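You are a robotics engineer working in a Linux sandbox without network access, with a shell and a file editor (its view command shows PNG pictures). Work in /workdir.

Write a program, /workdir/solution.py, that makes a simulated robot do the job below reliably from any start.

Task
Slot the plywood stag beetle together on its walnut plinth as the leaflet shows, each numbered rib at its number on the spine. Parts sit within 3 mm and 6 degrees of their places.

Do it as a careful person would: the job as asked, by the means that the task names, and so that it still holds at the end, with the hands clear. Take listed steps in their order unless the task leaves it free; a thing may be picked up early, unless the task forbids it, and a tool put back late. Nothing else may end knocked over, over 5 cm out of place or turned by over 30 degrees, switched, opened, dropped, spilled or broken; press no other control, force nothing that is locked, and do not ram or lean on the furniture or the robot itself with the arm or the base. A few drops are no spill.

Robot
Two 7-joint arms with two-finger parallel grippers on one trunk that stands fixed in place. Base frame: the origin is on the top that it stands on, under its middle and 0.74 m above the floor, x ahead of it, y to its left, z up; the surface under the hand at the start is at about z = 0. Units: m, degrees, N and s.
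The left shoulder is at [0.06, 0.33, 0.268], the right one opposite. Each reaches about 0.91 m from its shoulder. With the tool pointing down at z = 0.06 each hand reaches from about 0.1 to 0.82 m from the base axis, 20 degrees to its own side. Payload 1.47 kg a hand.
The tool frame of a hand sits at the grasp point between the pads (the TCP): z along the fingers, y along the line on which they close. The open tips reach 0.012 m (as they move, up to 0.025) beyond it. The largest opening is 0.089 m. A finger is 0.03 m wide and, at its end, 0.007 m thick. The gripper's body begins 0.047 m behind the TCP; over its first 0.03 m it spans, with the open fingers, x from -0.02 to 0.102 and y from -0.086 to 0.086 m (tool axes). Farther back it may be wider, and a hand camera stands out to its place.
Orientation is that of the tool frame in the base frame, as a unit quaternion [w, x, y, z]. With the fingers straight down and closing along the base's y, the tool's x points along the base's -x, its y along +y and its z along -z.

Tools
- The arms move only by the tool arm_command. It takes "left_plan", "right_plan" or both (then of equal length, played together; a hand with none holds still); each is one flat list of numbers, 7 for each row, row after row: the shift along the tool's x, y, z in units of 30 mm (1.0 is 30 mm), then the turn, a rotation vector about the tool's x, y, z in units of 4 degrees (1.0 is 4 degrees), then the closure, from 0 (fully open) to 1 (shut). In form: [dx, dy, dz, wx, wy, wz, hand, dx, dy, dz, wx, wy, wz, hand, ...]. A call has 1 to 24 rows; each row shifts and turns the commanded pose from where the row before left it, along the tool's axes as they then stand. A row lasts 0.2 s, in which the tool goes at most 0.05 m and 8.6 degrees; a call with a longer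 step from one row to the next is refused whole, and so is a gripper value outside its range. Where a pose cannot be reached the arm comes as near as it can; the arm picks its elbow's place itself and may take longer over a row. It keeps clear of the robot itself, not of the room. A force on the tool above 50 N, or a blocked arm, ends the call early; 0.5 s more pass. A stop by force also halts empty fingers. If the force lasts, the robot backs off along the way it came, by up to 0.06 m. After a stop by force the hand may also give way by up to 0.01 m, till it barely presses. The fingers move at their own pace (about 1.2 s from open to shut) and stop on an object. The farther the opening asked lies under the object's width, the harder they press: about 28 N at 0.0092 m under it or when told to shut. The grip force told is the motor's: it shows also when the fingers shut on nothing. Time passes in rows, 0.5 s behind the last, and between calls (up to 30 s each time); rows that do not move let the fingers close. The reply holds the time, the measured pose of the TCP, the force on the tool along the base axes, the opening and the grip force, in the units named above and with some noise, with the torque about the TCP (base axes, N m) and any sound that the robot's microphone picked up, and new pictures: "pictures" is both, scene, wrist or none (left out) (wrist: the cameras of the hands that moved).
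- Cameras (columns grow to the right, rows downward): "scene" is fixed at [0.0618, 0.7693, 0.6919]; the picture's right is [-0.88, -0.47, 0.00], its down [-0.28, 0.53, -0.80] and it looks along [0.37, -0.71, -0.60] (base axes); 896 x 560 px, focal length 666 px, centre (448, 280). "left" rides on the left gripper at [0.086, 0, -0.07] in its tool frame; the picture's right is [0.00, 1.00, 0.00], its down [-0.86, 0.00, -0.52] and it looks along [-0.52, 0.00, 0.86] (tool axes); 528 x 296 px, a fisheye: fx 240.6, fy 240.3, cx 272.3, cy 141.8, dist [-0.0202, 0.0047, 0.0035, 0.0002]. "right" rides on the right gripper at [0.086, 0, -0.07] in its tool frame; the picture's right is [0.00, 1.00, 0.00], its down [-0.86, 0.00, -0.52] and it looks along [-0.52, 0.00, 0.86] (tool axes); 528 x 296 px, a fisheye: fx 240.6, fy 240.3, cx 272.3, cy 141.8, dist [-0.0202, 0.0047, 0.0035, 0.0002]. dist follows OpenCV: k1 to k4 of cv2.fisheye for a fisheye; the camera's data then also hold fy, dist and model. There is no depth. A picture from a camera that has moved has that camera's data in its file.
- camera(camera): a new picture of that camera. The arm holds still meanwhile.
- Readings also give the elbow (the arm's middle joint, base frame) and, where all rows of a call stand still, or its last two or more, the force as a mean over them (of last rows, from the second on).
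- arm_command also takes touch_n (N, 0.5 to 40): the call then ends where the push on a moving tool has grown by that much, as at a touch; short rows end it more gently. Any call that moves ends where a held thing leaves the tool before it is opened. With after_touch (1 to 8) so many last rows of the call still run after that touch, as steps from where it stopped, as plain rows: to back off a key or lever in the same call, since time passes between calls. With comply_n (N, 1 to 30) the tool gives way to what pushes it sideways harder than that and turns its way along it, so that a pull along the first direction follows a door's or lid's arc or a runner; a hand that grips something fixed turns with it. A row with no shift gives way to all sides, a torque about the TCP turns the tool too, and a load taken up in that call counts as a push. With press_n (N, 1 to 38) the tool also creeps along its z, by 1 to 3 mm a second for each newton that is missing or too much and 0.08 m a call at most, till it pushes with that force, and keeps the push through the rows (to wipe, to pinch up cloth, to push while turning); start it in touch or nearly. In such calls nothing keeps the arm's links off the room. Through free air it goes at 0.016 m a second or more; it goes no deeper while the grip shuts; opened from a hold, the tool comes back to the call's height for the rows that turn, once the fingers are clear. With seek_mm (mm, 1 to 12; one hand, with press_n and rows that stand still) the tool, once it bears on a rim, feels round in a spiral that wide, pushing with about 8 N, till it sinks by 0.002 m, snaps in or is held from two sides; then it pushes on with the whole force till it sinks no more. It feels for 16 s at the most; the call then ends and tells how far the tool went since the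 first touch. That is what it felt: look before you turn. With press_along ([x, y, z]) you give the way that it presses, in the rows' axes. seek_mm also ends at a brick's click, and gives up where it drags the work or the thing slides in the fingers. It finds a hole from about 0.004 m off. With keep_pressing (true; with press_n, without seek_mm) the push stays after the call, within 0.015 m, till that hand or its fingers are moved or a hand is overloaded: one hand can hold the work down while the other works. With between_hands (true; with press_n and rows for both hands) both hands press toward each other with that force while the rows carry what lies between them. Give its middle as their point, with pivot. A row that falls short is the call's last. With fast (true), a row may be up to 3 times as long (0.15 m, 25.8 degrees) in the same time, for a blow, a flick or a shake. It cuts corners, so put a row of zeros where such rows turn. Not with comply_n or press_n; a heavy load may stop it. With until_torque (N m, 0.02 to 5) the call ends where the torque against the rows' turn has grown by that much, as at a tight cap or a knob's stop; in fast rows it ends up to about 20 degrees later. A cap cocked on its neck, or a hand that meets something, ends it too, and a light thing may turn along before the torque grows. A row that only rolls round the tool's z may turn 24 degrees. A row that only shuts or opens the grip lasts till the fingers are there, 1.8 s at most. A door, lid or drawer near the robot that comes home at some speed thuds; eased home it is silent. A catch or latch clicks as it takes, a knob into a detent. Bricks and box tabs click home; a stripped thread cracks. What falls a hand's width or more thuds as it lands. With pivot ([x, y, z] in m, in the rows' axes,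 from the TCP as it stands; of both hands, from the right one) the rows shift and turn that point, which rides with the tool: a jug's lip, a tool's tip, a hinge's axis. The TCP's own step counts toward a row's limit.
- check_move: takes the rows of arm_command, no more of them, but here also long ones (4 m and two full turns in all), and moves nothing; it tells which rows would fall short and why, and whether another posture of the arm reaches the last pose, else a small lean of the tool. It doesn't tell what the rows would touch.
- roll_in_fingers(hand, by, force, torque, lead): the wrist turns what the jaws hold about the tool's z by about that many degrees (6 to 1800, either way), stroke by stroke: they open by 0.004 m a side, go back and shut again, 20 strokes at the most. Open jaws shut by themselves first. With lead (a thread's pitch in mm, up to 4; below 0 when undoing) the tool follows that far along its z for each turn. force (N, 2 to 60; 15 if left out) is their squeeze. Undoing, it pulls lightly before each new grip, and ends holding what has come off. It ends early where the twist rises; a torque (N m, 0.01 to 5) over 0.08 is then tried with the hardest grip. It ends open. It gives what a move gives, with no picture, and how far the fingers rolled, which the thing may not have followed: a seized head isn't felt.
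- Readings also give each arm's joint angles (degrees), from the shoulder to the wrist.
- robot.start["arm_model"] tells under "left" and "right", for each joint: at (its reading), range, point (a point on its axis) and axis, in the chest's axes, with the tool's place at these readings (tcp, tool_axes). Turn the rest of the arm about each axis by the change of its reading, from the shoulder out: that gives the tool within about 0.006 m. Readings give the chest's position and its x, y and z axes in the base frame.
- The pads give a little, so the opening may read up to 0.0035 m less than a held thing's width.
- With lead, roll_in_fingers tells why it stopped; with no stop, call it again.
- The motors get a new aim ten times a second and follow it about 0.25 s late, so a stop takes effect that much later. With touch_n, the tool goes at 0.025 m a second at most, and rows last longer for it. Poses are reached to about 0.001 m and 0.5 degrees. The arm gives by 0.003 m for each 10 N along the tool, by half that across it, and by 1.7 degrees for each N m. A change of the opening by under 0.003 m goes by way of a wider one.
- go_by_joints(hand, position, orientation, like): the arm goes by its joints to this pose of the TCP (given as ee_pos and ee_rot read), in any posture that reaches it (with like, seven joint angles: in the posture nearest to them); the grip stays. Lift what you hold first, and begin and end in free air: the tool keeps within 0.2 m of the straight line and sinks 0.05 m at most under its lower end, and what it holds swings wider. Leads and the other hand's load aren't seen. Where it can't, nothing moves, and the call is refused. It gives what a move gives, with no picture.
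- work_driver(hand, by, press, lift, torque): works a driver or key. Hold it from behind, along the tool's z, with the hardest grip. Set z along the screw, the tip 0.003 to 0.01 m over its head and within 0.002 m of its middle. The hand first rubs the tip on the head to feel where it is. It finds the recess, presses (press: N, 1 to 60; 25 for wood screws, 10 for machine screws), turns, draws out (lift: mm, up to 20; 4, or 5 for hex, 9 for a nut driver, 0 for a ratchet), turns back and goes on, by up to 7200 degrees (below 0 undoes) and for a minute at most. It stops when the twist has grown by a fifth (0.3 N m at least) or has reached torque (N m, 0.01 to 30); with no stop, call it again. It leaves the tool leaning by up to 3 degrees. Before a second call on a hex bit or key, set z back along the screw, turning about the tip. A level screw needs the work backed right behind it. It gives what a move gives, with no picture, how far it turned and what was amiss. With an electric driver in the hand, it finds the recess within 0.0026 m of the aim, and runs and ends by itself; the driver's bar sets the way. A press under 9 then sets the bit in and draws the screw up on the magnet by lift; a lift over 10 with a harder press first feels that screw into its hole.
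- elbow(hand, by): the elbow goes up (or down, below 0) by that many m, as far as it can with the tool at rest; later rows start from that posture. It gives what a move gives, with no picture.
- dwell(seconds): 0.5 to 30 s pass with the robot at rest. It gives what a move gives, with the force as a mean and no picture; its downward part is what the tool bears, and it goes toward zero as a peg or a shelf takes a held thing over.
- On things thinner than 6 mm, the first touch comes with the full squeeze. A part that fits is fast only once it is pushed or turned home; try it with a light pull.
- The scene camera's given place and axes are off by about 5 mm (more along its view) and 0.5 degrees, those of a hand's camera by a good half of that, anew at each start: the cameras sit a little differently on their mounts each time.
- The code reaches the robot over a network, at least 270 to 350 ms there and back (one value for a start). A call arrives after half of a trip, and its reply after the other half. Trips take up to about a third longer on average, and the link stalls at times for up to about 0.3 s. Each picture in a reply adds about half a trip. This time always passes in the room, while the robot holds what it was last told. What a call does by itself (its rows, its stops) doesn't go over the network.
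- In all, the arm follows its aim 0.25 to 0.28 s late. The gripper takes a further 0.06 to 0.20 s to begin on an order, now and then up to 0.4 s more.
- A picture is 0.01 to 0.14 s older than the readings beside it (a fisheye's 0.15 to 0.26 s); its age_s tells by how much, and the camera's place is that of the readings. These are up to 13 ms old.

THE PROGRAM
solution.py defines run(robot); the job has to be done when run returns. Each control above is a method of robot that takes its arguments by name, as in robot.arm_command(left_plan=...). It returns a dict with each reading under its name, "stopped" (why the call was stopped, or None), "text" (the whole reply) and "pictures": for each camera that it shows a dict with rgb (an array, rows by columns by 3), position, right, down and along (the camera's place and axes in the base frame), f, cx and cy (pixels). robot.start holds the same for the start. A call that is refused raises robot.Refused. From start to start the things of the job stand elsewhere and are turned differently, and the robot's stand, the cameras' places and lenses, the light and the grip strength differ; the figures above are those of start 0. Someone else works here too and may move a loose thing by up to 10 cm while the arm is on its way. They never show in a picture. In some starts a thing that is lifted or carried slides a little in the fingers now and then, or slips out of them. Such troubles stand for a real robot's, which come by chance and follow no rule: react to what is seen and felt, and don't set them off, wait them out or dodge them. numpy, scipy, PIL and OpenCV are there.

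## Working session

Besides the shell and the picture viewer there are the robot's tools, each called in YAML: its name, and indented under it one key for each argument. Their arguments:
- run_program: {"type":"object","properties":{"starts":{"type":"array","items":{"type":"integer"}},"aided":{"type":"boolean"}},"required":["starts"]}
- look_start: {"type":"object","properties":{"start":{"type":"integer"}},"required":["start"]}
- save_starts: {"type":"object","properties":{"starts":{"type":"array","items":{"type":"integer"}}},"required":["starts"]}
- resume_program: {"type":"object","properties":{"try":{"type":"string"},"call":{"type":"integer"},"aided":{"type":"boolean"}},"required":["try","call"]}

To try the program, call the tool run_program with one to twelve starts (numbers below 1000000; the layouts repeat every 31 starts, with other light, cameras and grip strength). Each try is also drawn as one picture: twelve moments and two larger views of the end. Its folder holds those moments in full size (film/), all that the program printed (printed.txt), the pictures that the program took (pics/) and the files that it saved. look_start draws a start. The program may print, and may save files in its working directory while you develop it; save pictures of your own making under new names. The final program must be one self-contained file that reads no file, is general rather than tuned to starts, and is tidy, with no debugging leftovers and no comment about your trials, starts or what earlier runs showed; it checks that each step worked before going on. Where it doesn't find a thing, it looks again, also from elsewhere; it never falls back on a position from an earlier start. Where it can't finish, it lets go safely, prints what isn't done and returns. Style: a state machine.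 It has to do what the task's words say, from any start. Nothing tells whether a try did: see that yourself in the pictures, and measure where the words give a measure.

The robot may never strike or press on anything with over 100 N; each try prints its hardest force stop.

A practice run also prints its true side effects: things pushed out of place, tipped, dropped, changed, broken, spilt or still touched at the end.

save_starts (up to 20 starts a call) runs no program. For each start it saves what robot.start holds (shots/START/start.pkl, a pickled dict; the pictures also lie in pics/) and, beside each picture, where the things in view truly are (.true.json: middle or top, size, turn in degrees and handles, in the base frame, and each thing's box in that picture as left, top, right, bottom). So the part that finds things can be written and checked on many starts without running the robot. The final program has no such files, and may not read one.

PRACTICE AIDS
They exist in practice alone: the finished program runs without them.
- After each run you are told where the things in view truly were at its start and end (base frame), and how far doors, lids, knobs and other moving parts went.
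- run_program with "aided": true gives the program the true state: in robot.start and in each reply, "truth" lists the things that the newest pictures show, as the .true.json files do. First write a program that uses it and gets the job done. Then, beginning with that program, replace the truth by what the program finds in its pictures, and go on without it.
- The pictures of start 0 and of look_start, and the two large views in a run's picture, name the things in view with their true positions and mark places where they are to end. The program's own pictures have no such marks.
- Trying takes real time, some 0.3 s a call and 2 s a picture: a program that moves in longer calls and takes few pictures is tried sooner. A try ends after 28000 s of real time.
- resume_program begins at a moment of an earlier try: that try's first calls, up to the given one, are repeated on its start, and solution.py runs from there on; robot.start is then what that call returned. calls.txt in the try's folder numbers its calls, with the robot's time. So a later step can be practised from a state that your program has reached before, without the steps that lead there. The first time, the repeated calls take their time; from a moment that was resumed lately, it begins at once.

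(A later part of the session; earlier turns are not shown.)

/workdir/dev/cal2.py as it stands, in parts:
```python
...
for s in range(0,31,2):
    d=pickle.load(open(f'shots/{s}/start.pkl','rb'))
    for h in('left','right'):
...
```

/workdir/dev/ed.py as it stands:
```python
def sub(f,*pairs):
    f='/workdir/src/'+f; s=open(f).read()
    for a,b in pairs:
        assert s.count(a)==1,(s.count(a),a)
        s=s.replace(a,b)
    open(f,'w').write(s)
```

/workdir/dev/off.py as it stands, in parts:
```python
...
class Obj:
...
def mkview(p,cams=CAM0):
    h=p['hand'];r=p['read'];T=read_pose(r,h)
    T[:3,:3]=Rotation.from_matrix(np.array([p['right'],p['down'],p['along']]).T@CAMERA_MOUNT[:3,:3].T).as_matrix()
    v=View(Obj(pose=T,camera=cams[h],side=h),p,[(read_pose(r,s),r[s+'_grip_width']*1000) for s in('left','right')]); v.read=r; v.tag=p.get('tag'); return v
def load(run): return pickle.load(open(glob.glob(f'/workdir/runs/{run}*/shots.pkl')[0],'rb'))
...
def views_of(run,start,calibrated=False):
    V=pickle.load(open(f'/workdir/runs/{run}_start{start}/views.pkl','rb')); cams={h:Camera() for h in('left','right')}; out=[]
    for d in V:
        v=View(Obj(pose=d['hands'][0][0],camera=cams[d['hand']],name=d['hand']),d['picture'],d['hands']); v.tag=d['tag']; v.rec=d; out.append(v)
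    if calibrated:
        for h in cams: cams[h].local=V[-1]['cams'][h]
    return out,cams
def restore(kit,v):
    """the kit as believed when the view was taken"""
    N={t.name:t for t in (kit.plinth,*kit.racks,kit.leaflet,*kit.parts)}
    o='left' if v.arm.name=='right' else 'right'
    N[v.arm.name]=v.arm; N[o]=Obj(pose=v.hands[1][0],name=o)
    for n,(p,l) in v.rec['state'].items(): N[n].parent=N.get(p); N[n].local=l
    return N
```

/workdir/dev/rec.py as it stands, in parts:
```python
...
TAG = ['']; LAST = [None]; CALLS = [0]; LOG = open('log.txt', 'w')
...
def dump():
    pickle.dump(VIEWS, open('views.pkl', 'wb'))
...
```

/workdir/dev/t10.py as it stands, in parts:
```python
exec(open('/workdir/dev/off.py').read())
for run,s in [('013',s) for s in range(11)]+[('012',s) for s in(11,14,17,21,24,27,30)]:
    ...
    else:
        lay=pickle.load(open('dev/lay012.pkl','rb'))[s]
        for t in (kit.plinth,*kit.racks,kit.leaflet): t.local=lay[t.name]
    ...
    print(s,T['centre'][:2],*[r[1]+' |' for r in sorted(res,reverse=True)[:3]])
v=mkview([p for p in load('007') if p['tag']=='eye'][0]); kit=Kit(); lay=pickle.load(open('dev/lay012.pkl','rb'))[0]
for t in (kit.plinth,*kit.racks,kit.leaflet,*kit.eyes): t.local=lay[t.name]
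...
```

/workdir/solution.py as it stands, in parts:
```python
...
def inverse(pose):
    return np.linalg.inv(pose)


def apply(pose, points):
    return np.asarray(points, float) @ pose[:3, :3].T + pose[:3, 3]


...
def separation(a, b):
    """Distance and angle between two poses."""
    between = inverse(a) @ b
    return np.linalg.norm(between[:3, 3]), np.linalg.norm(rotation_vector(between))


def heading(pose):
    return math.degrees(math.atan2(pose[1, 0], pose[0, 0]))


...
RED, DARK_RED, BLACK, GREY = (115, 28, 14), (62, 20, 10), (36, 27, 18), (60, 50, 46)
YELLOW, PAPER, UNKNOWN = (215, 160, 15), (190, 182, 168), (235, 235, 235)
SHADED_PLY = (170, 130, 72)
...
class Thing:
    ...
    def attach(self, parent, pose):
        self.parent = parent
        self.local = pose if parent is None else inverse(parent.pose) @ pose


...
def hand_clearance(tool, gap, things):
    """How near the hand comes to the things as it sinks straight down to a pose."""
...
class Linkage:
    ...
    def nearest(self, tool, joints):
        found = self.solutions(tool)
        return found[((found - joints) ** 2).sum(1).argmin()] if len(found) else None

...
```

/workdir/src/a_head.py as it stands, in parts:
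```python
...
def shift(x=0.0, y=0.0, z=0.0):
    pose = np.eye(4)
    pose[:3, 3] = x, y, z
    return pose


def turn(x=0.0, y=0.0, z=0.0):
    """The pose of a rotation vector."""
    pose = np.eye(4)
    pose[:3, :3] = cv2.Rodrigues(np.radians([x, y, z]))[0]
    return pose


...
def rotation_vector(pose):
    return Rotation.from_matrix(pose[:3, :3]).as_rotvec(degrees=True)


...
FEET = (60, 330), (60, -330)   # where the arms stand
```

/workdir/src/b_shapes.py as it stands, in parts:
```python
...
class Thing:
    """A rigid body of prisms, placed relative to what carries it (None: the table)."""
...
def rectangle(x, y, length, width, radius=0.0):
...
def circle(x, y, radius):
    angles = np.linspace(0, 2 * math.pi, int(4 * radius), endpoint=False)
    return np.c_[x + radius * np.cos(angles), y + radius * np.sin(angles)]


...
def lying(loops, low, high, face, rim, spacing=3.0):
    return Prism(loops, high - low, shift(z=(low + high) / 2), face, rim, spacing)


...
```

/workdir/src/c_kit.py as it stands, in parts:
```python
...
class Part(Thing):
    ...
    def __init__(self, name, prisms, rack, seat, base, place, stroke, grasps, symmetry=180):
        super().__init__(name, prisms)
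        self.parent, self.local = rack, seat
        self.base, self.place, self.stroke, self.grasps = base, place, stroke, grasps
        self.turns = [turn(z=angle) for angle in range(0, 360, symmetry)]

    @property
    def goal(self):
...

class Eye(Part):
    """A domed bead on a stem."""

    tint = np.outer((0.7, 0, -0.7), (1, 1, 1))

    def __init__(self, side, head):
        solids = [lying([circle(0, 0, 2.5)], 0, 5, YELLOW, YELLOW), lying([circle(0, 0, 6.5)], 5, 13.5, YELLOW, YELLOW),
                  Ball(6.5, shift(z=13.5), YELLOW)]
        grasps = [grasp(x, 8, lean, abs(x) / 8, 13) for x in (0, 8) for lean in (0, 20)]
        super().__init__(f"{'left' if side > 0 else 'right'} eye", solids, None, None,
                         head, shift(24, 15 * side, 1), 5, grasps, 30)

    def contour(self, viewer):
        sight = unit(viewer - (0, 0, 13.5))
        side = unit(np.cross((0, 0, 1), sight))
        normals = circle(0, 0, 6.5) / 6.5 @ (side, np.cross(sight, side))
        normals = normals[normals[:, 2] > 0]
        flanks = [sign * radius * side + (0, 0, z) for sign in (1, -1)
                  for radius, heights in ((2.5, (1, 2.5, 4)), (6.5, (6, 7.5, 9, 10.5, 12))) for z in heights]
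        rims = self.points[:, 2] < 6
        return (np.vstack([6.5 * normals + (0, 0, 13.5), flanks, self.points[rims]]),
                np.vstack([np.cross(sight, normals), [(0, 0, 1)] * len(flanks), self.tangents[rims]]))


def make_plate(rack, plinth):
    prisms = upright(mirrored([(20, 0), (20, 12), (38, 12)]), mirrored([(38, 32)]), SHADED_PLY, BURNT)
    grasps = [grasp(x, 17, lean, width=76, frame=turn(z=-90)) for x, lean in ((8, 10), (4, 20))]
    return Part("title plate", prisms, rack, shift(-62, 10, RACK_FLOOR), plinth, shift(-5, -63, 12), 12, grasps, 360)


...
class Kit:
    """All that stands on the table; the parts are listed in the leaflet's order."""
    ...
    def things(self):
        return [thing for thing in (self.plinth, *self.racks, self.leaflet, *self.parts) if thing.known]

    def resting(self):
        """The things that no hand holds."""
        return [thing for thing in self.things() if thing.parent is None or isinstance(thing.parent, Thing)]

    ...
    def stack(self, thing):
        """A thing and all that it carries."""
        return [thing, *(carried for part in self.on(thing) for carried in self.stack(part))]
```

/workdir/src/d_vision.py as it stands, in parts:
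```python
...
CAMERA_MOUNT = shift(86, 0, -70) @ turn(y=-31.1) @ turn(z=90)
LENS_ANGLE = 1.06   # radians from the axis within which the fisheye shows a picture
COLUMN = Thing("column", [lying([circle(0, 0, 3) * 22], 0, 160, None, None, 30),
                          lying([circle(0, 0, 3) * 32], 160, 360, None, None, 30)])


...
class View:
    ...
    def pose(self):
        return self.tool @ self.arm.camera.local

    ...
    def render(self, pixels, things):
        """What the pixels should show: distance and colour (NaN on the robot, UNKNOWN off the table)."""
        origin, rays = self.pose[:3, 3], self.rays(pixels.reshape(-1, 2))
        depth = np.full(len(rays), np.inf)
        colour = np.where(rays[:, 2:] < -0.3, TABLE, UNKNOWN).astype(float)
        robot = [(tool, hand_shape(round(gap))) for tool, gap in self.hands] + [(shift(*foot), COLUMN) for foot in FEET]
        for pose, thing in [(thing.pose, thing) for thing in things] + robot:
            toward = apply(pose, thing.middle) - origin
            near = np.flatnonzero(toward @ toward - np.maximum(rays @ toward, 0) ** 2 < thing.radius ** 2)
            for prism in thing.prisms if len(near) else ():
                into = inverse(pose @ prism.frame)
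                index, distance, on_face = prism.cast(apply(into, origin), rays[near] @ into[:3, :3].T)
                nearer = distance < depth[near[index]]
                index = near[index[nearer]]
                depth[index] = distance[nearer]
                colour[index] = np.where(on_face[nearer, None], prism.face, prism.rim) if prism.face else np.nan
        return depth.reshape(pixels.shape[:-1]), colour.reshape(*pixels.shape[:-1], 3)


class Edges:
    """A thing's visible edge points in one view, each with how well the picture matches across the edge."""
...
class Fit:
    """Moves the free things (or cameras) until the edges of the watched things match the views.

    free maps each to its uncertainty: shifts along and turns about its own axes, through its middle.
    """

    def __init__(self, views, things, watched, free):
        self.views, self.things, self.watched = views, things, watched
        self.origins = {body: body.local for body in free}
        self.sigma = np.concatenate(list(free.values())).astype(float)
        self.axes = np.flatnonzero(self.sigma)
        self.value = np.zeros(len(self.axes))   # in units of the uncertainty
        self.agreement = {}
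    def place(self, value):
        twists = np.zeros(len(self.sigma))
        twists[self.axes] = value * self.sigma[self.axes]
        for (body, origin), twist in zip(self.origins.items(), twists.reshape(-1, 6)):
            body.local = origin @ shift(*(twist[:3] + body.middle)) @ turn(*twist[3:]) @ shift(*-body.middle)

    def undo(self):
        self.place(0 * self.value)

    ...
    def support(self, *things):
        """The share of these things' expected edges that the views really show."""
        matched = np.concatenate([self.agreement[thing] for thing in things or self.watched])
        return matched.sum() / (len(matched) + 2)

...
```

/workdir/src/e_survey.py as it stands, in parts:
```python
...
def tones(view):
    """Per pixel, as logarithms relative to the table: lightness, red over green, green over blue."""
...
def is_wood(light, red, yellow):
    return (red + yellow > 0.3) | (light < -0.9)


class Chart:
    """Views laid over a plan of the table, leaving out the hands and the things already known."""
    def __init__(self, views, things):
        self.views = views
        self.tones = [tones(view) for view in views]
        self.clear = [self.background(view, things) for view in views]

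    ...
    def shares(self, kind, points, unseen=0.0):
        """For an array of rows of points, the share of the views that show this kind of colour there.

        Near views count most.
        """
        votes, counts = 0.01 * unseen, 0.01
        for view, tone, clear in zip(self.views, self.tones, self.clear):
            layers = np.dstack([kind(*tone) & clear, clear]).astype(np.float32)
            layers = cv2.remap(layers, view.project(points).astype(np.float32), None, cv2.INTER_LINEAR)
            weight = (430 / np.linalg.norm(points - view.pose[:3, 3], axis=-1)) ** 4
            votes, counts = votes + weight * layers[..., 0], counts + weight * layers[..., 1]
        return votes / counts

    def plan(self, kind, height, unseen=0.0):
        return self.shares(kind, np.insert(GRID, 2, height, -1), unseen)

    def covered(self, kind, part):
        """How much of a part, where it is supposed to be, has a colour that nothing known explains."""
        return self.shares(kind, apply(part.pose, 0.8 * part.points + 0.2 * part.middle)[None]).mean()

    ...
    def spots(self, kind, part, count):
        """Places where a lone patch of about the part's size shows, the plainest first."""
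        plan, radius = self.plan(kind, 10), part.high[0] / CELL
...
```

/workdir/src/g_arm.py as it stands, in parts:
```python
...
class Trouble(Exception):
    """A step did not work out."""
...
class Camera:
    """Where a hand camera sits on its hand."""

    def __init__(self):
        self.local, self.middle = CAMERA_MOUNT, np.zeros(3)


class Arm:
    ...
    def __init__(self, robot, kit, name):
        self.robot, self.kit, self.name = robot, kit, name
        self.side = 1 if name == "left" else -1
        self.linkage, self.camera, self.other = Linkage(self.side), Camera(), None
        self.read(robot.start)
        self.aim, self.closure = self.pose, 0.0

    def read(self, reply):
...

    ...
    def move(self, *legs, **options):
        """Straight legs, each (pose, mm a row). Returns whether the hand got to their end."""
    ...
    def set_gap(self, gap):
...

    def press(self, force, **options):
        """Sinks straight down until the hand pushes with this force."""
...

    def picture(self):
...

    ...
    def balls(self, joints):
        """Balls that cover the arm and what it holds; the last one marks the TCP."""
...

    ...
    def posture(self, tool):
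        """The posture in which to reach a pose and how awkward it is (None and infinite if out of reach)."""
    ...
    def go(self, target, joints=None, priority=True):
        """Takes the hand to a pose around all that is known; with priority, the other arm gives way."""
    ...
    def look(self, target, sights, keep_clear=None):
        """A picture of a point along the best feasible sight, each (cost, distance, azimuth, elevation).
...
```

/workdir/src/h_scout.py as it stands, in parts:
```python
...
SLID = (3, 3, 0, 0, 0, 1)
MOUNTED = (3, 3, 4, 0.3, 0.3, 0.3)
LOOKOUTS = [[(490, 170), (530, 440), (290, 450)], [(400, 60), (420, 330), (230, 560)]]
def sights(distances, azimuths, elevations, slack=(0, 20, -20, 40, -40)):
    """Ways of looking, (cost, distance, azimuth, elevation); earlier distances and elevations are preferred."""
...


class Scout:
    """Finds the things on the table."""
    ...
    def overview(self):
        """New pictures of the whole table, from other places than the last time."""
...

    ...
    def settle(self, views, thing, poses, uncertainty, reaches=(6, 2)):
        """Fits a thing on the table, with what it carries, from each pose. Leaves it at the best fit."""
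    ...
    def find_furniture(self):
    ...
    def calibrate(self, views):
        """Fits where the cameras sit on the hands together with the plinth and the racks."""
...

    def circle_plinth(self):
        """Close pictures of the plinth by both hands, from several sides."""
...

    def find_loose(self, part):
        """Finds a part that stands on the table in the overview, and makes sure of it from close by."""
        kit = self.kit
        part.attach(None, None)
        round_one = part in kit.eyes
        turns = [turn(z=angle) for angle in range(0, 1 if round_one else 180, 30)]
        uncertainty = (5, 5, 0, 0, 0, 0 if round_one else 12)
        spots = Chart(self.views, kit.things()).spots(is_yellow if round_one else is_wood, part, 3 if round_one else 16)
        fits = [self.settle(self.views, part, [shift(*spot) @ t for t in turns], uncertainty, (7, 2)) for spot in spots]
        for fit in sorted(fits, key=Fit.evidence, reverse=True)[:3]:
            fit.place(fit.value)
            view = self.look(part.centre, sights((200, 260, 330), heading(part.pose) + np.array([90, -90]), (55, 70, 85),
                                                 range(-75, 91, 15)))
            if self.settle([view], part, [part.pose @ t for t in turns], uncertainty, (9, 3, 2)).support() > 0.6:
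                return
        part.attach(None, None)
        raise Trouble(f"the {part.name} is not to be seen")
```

View /workdir/pics/sv.png

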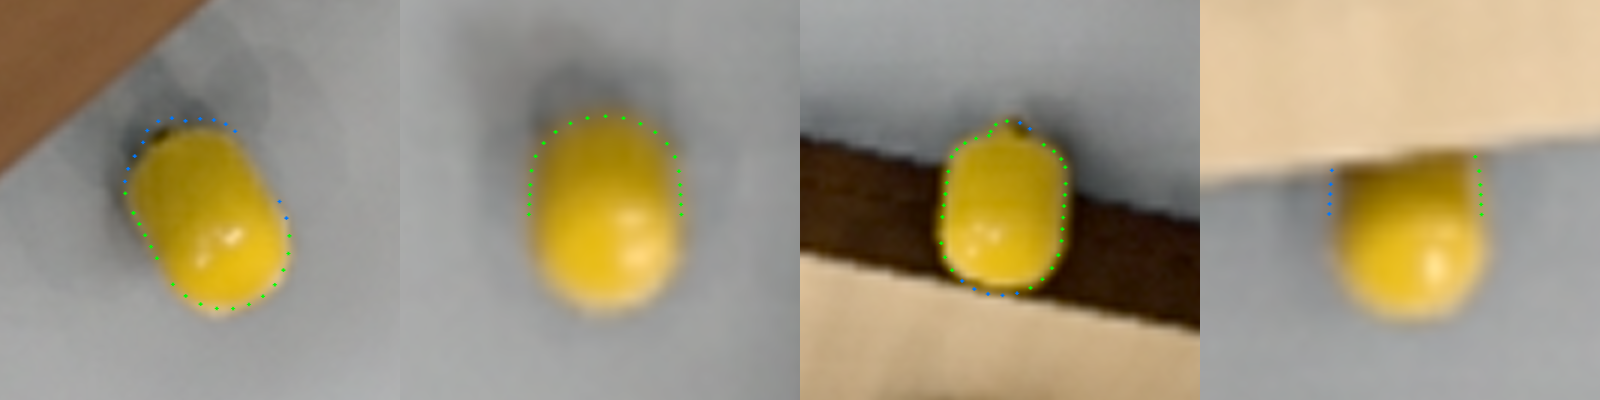

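```bash
cd /workdir && python - <<'EOF'
import sys; sys.path.insert(0,'/workdir/dev')
from ed import sub
s=open('/workdir/dev/off.py').read()
s=s.replace("cams[h].local=V[-1]['cams'][h]","cams[h].local=shift(*V[-1]['cams'][h][:3,3])@turn(*rotation_vector(V[-1]['cams'][h]))")
open('/workdir/dev/off.py','w').write(s)
sub('d_vision.py',('''COLUMN = Thing("column", [lying([circle(0, 0, 3) * 22], 0, 160, None, None, 30),
                          lying([circle(0, 0, 3) * 32], 160, 360, None, None, 30)])
''','''POSTS = [(shift(*foot), Thing("post", [lying([rectangle(0, 0, width, width, width / 2.1)], 0, height, None, None, 30)]))
         for foot, width, height in ((FEET[0], 126, 340), (FEET[1], 126, 340), ((0, 0), 120, 20), ((0, 0), 70, 700))]
'''),('''for tool, gap in self.hands] + [(shift(*foot), COLUMN) for foot in FEET]''','''for tool, gap in self.hands] + POSTS'''))
sub('e_survey.py',('''    return (red + yellow > 0.3) | (light < -0.9)
''','''    return (red + yellow > 0.35) & (light > -1.7)


def is_black(light, red, yellow):
    return light < -0.8
'''))
s=open('/workdir/dev/t10.py').read()
s=s[:s.index("v=mkview(")].replace("[:3]])","[:2]])")
open('/workdir/dev/t10.py','w').write(s)
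EOF
python dev/t10.py; cat > dev/t11.py <<'EOF'
exec(open('/workdir/dev/off.py').read())
src=open('src/c_kit.py').read(); src=src[src.index('class Eye'):src.index('def make_plate')]
D=[]
for s in (0,1,3,4,5,8,9,10):
    V,c=views_of('013',s,True); D.append(V)
v7=mkview([p for p in load('007') if p['tag']=='eye'][0])
for z0,zc,r in((5,13.5,6.5),(6,14.5,6.5),(6,15.5,6.5),(7,14.5,6.5),(7,15.5,6.5),(6,16.5,6.5),(8,15.5,6.5),(8,16.5,6.5)):
    exec(src.replace('13.5',str(zc)).replace('0, 5, Y',f'0, {z0}, Y').replace('], 5, ',f'], {z0}, ').replace('< 6]',f'< {z0+1}]').replace('(6, 7.5, 9, 10.5, 12)','(8.5,10,11.5,13)'))
    out=[]
    for V in D:
        kit=Kit(); v=V[[w.tag for w in V].index('left eye')]; N=restore(kit,v); p=N[v.tag]
        W=[w for w in V if np.linalg.norm(w.pose[:3,3]-p.centre)<340]+([v7] if V is D[0] else [])
        f=Scout(kit,[]).settle(W,p,[p.pose],(5,5,3,0,0,0),(5,3,2,2)); 
        E=[Edges(w,p,kit.things(),2) for w in W]; sc=np.vstack([e.scores for e in E])
        out.append((f.support(),p.pose[2,3],sc[:,4].mean(),np.abs(sc.argmax(1)-4).mean()))
    print(z0,zc,np.mean(out,0).round(3),np.array(out)[:,1])
EOF
python dev/t11.py
```

```text
0 [0.189, 0.055] #1 112 0.83 0.65 [189.  55.] | #7 -17 0.49 0.66 [644.  73.] |
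1 [0.602, 0.431] #3 106 0.92 0.85 [602. 432.] | #4 -128 0.29 0.98 [605. 520.] |
2 [0.17, 0.579] #0 -6 0.56 0.87 [171. 580.] | #9 -128 0.31 0.88 [631. 541.] |
3 [0.389, 0.633] #9 62 0.75 0.52 [ 475. -215.] | #0 20 0.65 0.60 [386. 636.] |
4 [0.522, 0.232] #1 91 0.70 0.89 [522. 232.] | #8 78 0.84 0.33 [ 502. -466.] |
5 [0.211, -0.11] #0 196 0.89 0.94 [ 211. -110.] | #1 -31 0.42 0.58 [642.  -5.] |
6 [0.157, 0.089] #0 94 0.84 0.98 [157.  89.] | #2 -31 0.42 0.92 [624.  24.] |
7 [0.149, 0.497] #3 30 0.68 0.86 [152. 499.] | #6 -66 0.43 0.99 [554. 565.] |
8 [0.532, 0.439] #3 152 0.90 0.77 [532. 439.] | #10 87 0.86 0.37 [491. 411.] |
9 [0.185, 0.119] #0 60 0.69 0.95 [184. 118.] | #3 -205 0.29 0.92 [599. 229.] |
10 [0.186, 0.418] #6 145 0.83 0.55 [ 491. -222.] | #5 102 0.94 0.48 [186. 416.] |
11 [0.068, 0.505] #12 -29 0.45 0.90 [550. 563.] | #8 30 0.73 0.48 [ 68. 504.] |
14 [0.146, 0.217] #9 -6 0.56 0.94 [ 617. -610.] | #2 -18 0.52 0.96 [601. 514.] |
17 [0.165, 0.347] #6 -8 0.54 0.97 [639. 532.] | #4 -18 0.52 0.95 [599. 514.] |
21 [0.434, 0.706] #0 122 0.92 0.89 [434. 706.] | #6 14 0.64 0.95 [601. 563.] |
24 [0.37, 0.694] #0 134 0.95 0.88 [370. 693.] | #8 -14 0.53 0.94 [551. 562.] |
27 [0.241, 0.369] #1 68 0.80 0.74 [242. 369.] | #2 6 0.62 0.94 [552. 562.] |
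30 [0.438, 0.037] #0 196 0.88 0.77 [439.  37.] | #4 56 0.89 0.55 [ 618. -755.] |
5 13.5 [ 0.9  -0.58  0.83  0.81] [ 0.54 -0.17 -2.22 -0.12  1.5  -2.07 -2.91  0.83]
6 14.5 [ 0.93 -0.82  0.84  0.73] [-0.79 -1.18 -0.9  -1.24  0.48 -1.07 -1.29 -0.58]
6 15.5 [ 0.91 -1.43  0.83  0.78] [-1.77 -2.13 -1.   -2.22 -0.12 -1.21 -1.45 -1.49]
7 14.5 [ 0.92 -0.95  0.83  0.76] [-0.74 -1.19 -1.15 -1.23  0.33 -1.29 -1.78 -0.59]
7 15.5 [ 0.86 -1.46  0.81  0.9 ] [-1.74 -2.14 -1.02 -2.21 -0.25 -1.38 -1.64 -1.32]
6 16.5 [ 0.9  -2.01  0.81  0.79] [-2.75 -3.09 -1.1  -3.17 -0.59 -1.36 -1.57 -2.43]
8 15.5 [ 0.85 -1.47  0.81  0.92] [-1.73 -2.16 -1.05 -2.21 -0.26 -1.38 -1.64 -1.28]
8 16.5 [ 0.82 -2.    0.78  1.05] [-2.75 -3.09 -1.09 -3.18 -0.66 -1.36 -1.56 -2.33]
```

```bash
cd /workdir && python - <<'EOF'
import sys; sys.path.insert(0,'/workdir/dev')
from ed import sub
sub('e_survey.py',('''    return (red + yellow > 0.35) & (light > -1.7)


def is_black(light, red, yellow):
    return light < -0.8
''','''    return (red + yellow > 0.3) & (light > -1.7) & (red < 0.75)


def is_red(light, red, yellow):
    return red > 0.6


def is_black(light, red, yellow):
    return light < -0.65


LOOKS_LIKE = {YELLOW: is_yellow, SHADED_PLY: is_wood, RED: is_red, BLACK: is_black, GREY: is_black}
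'''))
s=open('/workdir/src/h_scout.py').read()
i=s.index('    def find_loose')
s=s[:i]+'''    def guesses(self, views, part, count):
        """Where the views seem to show a loose part: (certainty, pose), the likeliest first."""
        part.attach(None, None)
        chart, kind, found = Chart(views, self.kit.things()), LOOKS_LIKE[part.prisms[0].face], []

        def covered(pose):
            return chart.covered(kind, part, pose)

        for spot in chart.spots(kind, part, count):
            poses = []
            for rest in part.rests:
                tried = [shift(*spot) @ turn(z=angle) @ shift(x=along * part.high[0]) @ rest
                         for angle in range(0, 360, 15) for along in (0, 0.5)]
                poses += sorted(tried, key=covered)[-4:]
            fit = self.settle(views, part, poses, RESTING, (7, 3, 2))
            found.append((fit.support() * math.sqrt(covered(part.pose)), part.pose))
        part.attach(None, None)
        return sorted(found, key=lambda guess: -guess[0])

    def find_loose(self, part):
        """Finds a part on the table in the overview, and makes sure of it from two sides close by."""
        for _, pose in self.guesses(self.views, part, 12)[:4]:
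            centre, views = apply(pose, part.middle), []
            try:
                for side, elevations in ((0, (50, 65, 80)), (90, (70, 85, 100))):
                    azimuths = heading(pose) + side + np.array([90, -90])
                    views.append(self.look(centre, sights((200, 260, 330), azimuths, elevations)))
            except NoWay:
                views += self.views
            for certainty, close in self.guesses(views, part, 3):
                if certainty > 0.55 and math.dist(apply(close, part.middle), centre) < 40:
                    part.attach(None, close)
                    return
        raise Trouble(f"the {part.name} is not to be seen")


'''
s=s.replace('''MOUNTED =''','''RESTING = (5, 5, 0, 0, 0, 10)
MOUNTED =''')
open('/workdir/src/h_scout.py','w').write(s)
sub('e_survey.py',('''    def covered(self, kind, part):
        """How much of a part, where it is supposed to be, has a colour that nothing known explains."""
        return self.shares(kind, apply(part.pose, 0.8''','''    def covered(self, kind, part, pose):
        """How much of a part at this pose has a colour that nothing known explains."""
        return self.shares(kind, apply(pose, 0.8'''),
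('''        for view, tone, clear in zip(self.views, self.tones, self.clear):
            layers = np.dstack([kind(*tone) & clear, clear]).astype(np.float32)
            layers =''','''        if kind not in self.layers:
            self.layers[kind] = [np.dstack([kind(*tones(view)) & clear, clear]).astype(np.float32)
                                 for view, clear in zip(self.views, self.clear)]
        for view, layers in zip(self.views, self.layers[kind]):
            layers ='''),
('''        self.views = views
        self.tones = [tones(view) for view in views]
''','''        self.views, self.layers = views, {}
'''))
# things on the table move along the table's axes
sub('d_vision.py',('''            body.local = origin @ shift(*(twist[:3] + body.middle)) @ turn(*twist[3:]) @ shift(*-body.middle)
''','''            frame = origin @ shift(*body.middle)
            frame = shift(*frame[:3, 3]) if body.parent is None else frame
            body.local = frame @ shift(*twist[:3]) @ turn(*twist[3:]) @ inverse(frame) @ origin
'''),('''    free maps each to its uncertainty: shifts along and turns about its own axes, through its middle.
''','''    free maps each to its uncertainty: shifts along and turns about axes through its middle, which are
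    the table's if it rests on the table and else its own.
'''))
sub('g_arm.py',('''    def __init__(self):
        self.local, self.middle = CAMERA_MOUNT, np.zeros(3)''','''    def __init__(self, arm):
        self.parent, self.local, self.middle = arm, CAMERA_MOUNT, np.zeros(3)'''),('Camera(), None','Camera(self), None'))
sub('c_kit.py',('''range(0, 360, symmetry)]
''','''range(0, 360, symmetry)]
        self.rests = [np.eye(4)]
'''))
s=open('/workdir/dev/off.py').read().replace('Camera() for','Camera(1) for'); open('/workdir/dev/off.py','w').write(s)
EOF
cat > src/i_plan.py <<'EOF'
# ---------------------------------------------------------------- choosing hands and grasps

Stance = namedtuple("Stance", "cost pose gap")   # the part's pose and the hand's opening at a pick or a release
Plan = namedtuple("Plan", "cost arm grasp pick put")
NO_STANCE = Stance(np.inf, None, None)


def both_ways(grasps):
    """Each grasp with the camera on either side; better where it overlooks the part."""
    for grasp in grasps:
        for flip in (0, 180):
            tool = grasp.tool @ turn(z=flip)
            yield grasp._replace(tool=tool, cost=grasp.cost + 0.7 * (tool[0, 3] * tool[0, 0] > 10))


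def best_stance(arm, part, grasp, pose, spares, rise):
    """The best way for an arm to have this grasp on a part at this pose, or at one that looks the same.

    spares are the amounts by which the hand may be opened wider there, the most welcome first.
    """
    others = [thing for thing in arm.kit.resting() if thing is not part]
    reachable = []
    for twin in (pose @ symmetry for symmetry in part.turns):
        tool = twin @ grasp.tool
        reachable.append((max(arm.posture(tool)[1], arm.posture(shift(z=rise) @ tool)[1]), twin))
    best = NO_STANCE
    for awkward, twin in sorted(reachable, key=lambda option: option[0]):
        for rank, spare in enumerate(spares):
            if awkward + rank < best.cost:
                gap = min(grasp.width + spare, 88)
                clearance = hand_clearance(twin @ grasp.tool, gap, others)
                cost = awkward + rank + 4 / clearance if clearance > 0.5 else np.inf
                best = min(best, Stance(cost, twin, gap), key=lambda stance: stance.cost)
    return best


def plans(arms, part):
    """All ways to take a part from where it is to its place with one hand, the best first."""
    found = []
    for arm in arms:
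        for grasp in both_ways(part.grasps):
            pick = best_stance(arm, part, grasp, part.pose, (14, 10, 6), 60)
            put = best_stance(arm, part, grasp, part.goal, (7, 5), part.stroke + 15) if pick.pose is not None else pick
            if put.pose is not None:
                found.append(Plan(grasp.cost + pick.cost + put.cost, arm, grasp, pick, put))
    return sorted(found, key=lambda plan: plan.cost)


EOF
cat > src/j_job.py <<'EOF'
# ---------------------------------------------------------------- the job

IN_SLOT = (0.5, 0.3, 0.2, 2, 0.3, 0.3)
IN_FINGERS = (3, 0.2, 3, 0.5, 5, 0.5)
IN_MODEL = (0.6, 0.6, 0.3, 0.8, 0.4, 0.3)
ANYHOW = (2, 2, 4, 3, 3, 2)


class Job:
    """The state machine: each state does one step and returns the next state."""

    def __init__(self, robot):
        self.kit = Kit()
        self.arms = left, right = Arm(robot, self.kit, "left"), Arm(robot, self.kit, "right")
        left.other, right.other = right, left
        self.scout = Scout(self.kit, self.arms)
        self.todo = list(self.kit.parts)
        self.part = self.plan = self.arm = None

    def run(self):
        state = self.survey
        while state:
            state = state()

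    def fit(self, views, watched, free, reaches=(6, 2)):
        return Fit(views, self.kit.things(), watched, free).run(reaches)

    def survey(self):
        self.scout.overview()
        self.scout.find_furniture()
        self.scout.calibrate(self.scout.views + self.scout.circle_plinth())
        for part in (*self.kit.eyes, self.kit.neck):
            self.scout.find_loose(part)
        return self.choose

    def choose(self):
        if not self.todo:
            return None
        self.part = self.todo[0]
        options = plans(self.arms, self.part)
        if not options:
            print("no plan", self.todo.pop(0).name)
            return self.choose
        self.plan = options[0]
        self.arm = self.plan.arm
        self.part.attach(self.part.parent, self.plan.pick.pose)
        return self.pick

    def pick(self):
        arm, part, grasp = self.arm, self.part, self.plan.grasp
        arm.set_gap(self.plan.pick.gap)
        arm.go(shift(z=60) @ part.pose @ grasp.tool)
        view = arm.picture()
        root = part.parent or part
        self.fit([view], self.kit.stack(root), {root: SLID})
        if part.parent:
            self.fit([view], [part], {part: IN_SLOT}, (3, 2))
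        tool = part.pose @ grasp.tool
        arm.move((shift(z=35) @ tool, 10), (shift(z=8) @ tool, 5), (tool, 2.5), touch_n=5)
        arm.set_gap(0)
        held = inverse(arm.pose) @ part.pose
        nominal = inverse(grasp.tool)
        offset = (held - nominal)[:3, 3] * (1, 0, 1)
        part.attach(arm, arm.pose @ shift(*offset) @ nominal)
        arm.move((shift(z=14) @ arm.aim, 4), (shift(z=60) @ arm.aim, 15))
        return self.carry

    def watch(self):
        arm, part = self.arm, self.part
        goal = self.goal()
        postures = [arm.joints, arm.linkage.nearest(goal @ inverse(part.local), arm.joints)]
        keep_clear = arm.balls([joints for joints in postures if joints is not None])[:, 4:]
        target = (apply(goal, part.middle) + part.centre) / 2
        azimuths = heading(goal) + np.array([90, -90])
        return arm.other.look(target, sights((190, 240, 300), azimuths, (25, 38, 50), range(-60, 61, 15)), keep_clear)

    def goal(self):
        return min((self.part.goal @ t for t in self.part.turns), key=lambda g: separation(g, self.plan.put.pose)[1])

    def carry(self):
        arm, part = self.arm, self.part
        arm.go(shift(z=part.stroke + 15) @ self.goal() @ inverse(part.local))
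        views = []
        try:
            views.append(self.watch())
        except NoWay as e:
            print(part.name, e)
        views.append(arm.picture())
        self.fit(views, self.kit.stack(self.kit.plinth), {self.kit.plinth: SLID})
        if part.base is not self.kit.plinth:
            self.fit(views, self.kit.stack(part.base), {part.base: IN_MODEL}, (3, 2))
        self.fit(views, [part], {part: IN_FINGERS}, (8, 3, 2))
        return self.insert

    def insert(self):
        arm, part = self.arm, self.part
        tool = self.goal() @ inverse(part.local)
        arm.move((shift(z=part.stroke + 11) @ tool, 3), (shift(z=part.stroke + 2) @ tool, 2))
        report = [(inverse(self.goal()) @ part.pose)[:3, 3].round(1)]
        for force in (5, 10, 16):
            arm.press(force)
            report.append((inverse(self.goal()) @ part.pose)[:3, 3].round(1))
            if report[-1][2] > 6 and force > 6:
                arm.press(8, seek_mm=3)
                report += ["seek", (inverse(self.goal()) @ part.pose)[:3, 3].round(1)]
        print(part.name, arm.name, *report)
        arm.other.picture()
        arm.set_gap(self.plan.put.gap)
        part.attach(part.base, self.goal())
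        arm.move((shift(z=30) @ arm.aim, 6), (shift(z=part.stroke + 35) @ arm.aim, 15))
        views = [arm.other.picture(), arm.picture()]
        self.fit(views, [part], {part: ANYHOW}, (8, 3, 2)).undo()
        self.todo.pop(0)
        return self.choose


def run(robot):
    Job(robot).run()
EOF
cat >> dev/rec.py <<'EOF'
def _traced(name):
    f = getattr(Job, name)
    def g(self, *a, **k):
        TAG[0] = '%s %s' % (name, self.part.name if self.part else '')
        print('==', TAG[0], file=LOG, flush=True)
        return f(self, *a, **k)
    g.__name__ = name
    setattr(Job, name, g)
for _n in ('survey', 'pick', 'carry', 'insert', 'choose', 'verify', 'recover', 'align', 'release', 'search', 'hand_over', 'finish', 'approach'):
    if hasattr(Job, _n): _traced(_n)
_run = run
def run(robot):
    try: _run(robot)
    finally: dump()
EOF
cat > mk.sh <<'EOF'
#!/bin/sh
cd /workdir && cat src/*.py dev/rec.py "$@" > solution.py && python -c "import solution" && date
EOF
chmod +x mk.sh; cat > dev/t9.py <<'EOF'
exec(open('/workdir/dev/off.py').read())
LAY=pickle.load(open('dev/lay012.pkl','rb'))
for s in map(int,sys.argv[1:]):
    job=Job(Obj(start=pickle.load(open(f'shots/{s}/start.pkl','rb')))); kit=job.kit
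    for t in (kit.plinth,*kit.racks,kit.leaflet,kit.neck,*kit.eyes): t.local=LAY[s][t.name]
    t0=time.time(); out=[]
    for p in kit.parts:
        P=plans(job.arms,p)
        out.append('%s:%s%.0f'%(p.name.replace(' ','')[:6],P[0].arm.name[0].upper(),P[0].cost) if P else '**'+p.name.upper())
        p.attach(p.base,p.goal)
    print(s,*out,'%.0fs'%(time.time()-t0))
EOF
python dev/t9.py 0 1 4 5 7 11 14 17 21 24 27 30
```

```text
0 widele:R1 medium:L1 narrow:R1 spine:R1 rib1:R3 rib2:R4 rib3:L3 rib4:L4 rib5:R3 rib6:L3 rib7:R3 rib8:L4 **NECK leftwi:R3 rightw:R3 head:L3 leftey:L2 **RIGHT EYE **TITLE PLATE feeler:R1 15s
1 widele:L2 medium:L1 narrow:L2 spine:L1 rib1:L5 rib2:L5 rib3:L3 rib4:L3 rib5:L3 rib6:L3 rib7:L3 rib8:L4 **NECK leftwi:L3 rightw:R3 head:R1 leftey:L11 righte:R3 titlep:R3 feeler:L3 6s
4 widele:R1 medium:R1 narrow:L1 spine:R2 rib1:R3 rib2:R4 rib3:R3 rib4:R3 rib5:R3 rib6:R3 rib7:R3 rib8:R4 neck:R3 leftwi:R3 rightw:R3 head:L3 leftey:R2 righte:L2 titlep:R17 feeler:R1 13s
5 widele:R1 medium:L1 narrow:R1 spine:R3 rib1:R3 rib2:L4 rib3:L3 rib4:L3 rib5:R3 rib6:R3 rib7:R3 rib8:R4 neck:L5 leftwi:R5 rightw:R7 head:R4 leftey:R2 righte:R2 **TITLE PLATE feeler:R1 9s
7 widele:L3 medium:L3 narrow:L3 spine:R3 rib1:L5 rib2:L8 rib3:L5 rib4:L5 rib5:L5 rib6:L5 rib7:L5 rib8:L6 **NECK leftwi:R4 **RIGHT WING RAIL head:R1 leftey:L8 righte:R2 **TITLE PLATE feeler:L1 6s
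11 widele:L5 medium:L3 narrow:L1 spine:R1 rib1:L7 rib2:L7 rib3:L5 rib4:L5 rib5:L5 rib6:L5 rib7:L3 rib8:L4 **NECK **LEFT WING RAIL **RIGHT WING RAIL head:R1 leftey:R2 righte:R2 titlep:L2 feeler:L2 9s
14 widele:L1 medium:L1 narrow:L1 spine:L1 rib1:L4 rib2:L4 rib3:L4 rib4:L4 rib5:L3 rib6:L3 rib7:L3 rib8:L4 **NECK leftwi:L3 rightw:R3 head:R1 leftey:L2 righte:R2 **TITLE PLATE feeler:L2 8s
17 widele:L1 medium:L1 narrow:L1 spine:L1 rib1:L3 rib2:L4 rib3:L3 rib4:L3 rib5:L3 rib6:L3 rib7:L3 rib8:L4 **NECK leftwi:L3 rightw:L3 head:L1 leftey:L2 righte:L7 titlep:R8 feeler:L4 9s
21 widele:L2 medium:L1 narrow:L3 spine:R1 rib1:L3 rib2:L4 rib3:L3 rib4:L3 rib5:L3 rib6:L3 rib7:L3 rib8:L4 **NECK leftwi:L3 rightw:L3 head:L1 leftey:L4 righte:L3 titlep:R2 feeler:L3 12s
24 **WIDE LEG ARCH medium:L4 narrow:L1 spine:R1 **RIB 1 **RIB 2 rib3:L8 rib4:L7 rib5:R6 rib6:L5 rib7:L3 rib8:L4 neck:L2 **LEFT WING RAIL **RIGHT WING RAIL head:R1 leftey:L2 righte:R5 titlep:R2 feeler:L3 11s
27 widele:L1 medium:L3 narrow:L5 spine:L2 rib1:L3 rib2:L4 rib3:L3 rib4:L3 rib5:L4 rib6:L5 rib7:L4 rib8:L6 **NECK leftwi:R3 rightw:L3 **HEAD **LEFT EYE righte:L9 titlep:L2 feeler:L4 8s
30 widele:R1 medium:L1 narrow:R1 spine:R2 rib1:L7 rib2:R4 rib3:R3 rib4:L3 rib5:R3 rib6:R3 rib7:R3 rib8:R4 neck:L2 leftwi:R3 rightw:R3 head:R3 leftey:R3 **RIGHT EYE **TITLE PLATE feeler:R1 6s
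```

```bash
cd /workdir && ./mk.sh
```

```text
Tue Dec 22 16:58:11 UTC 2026
```

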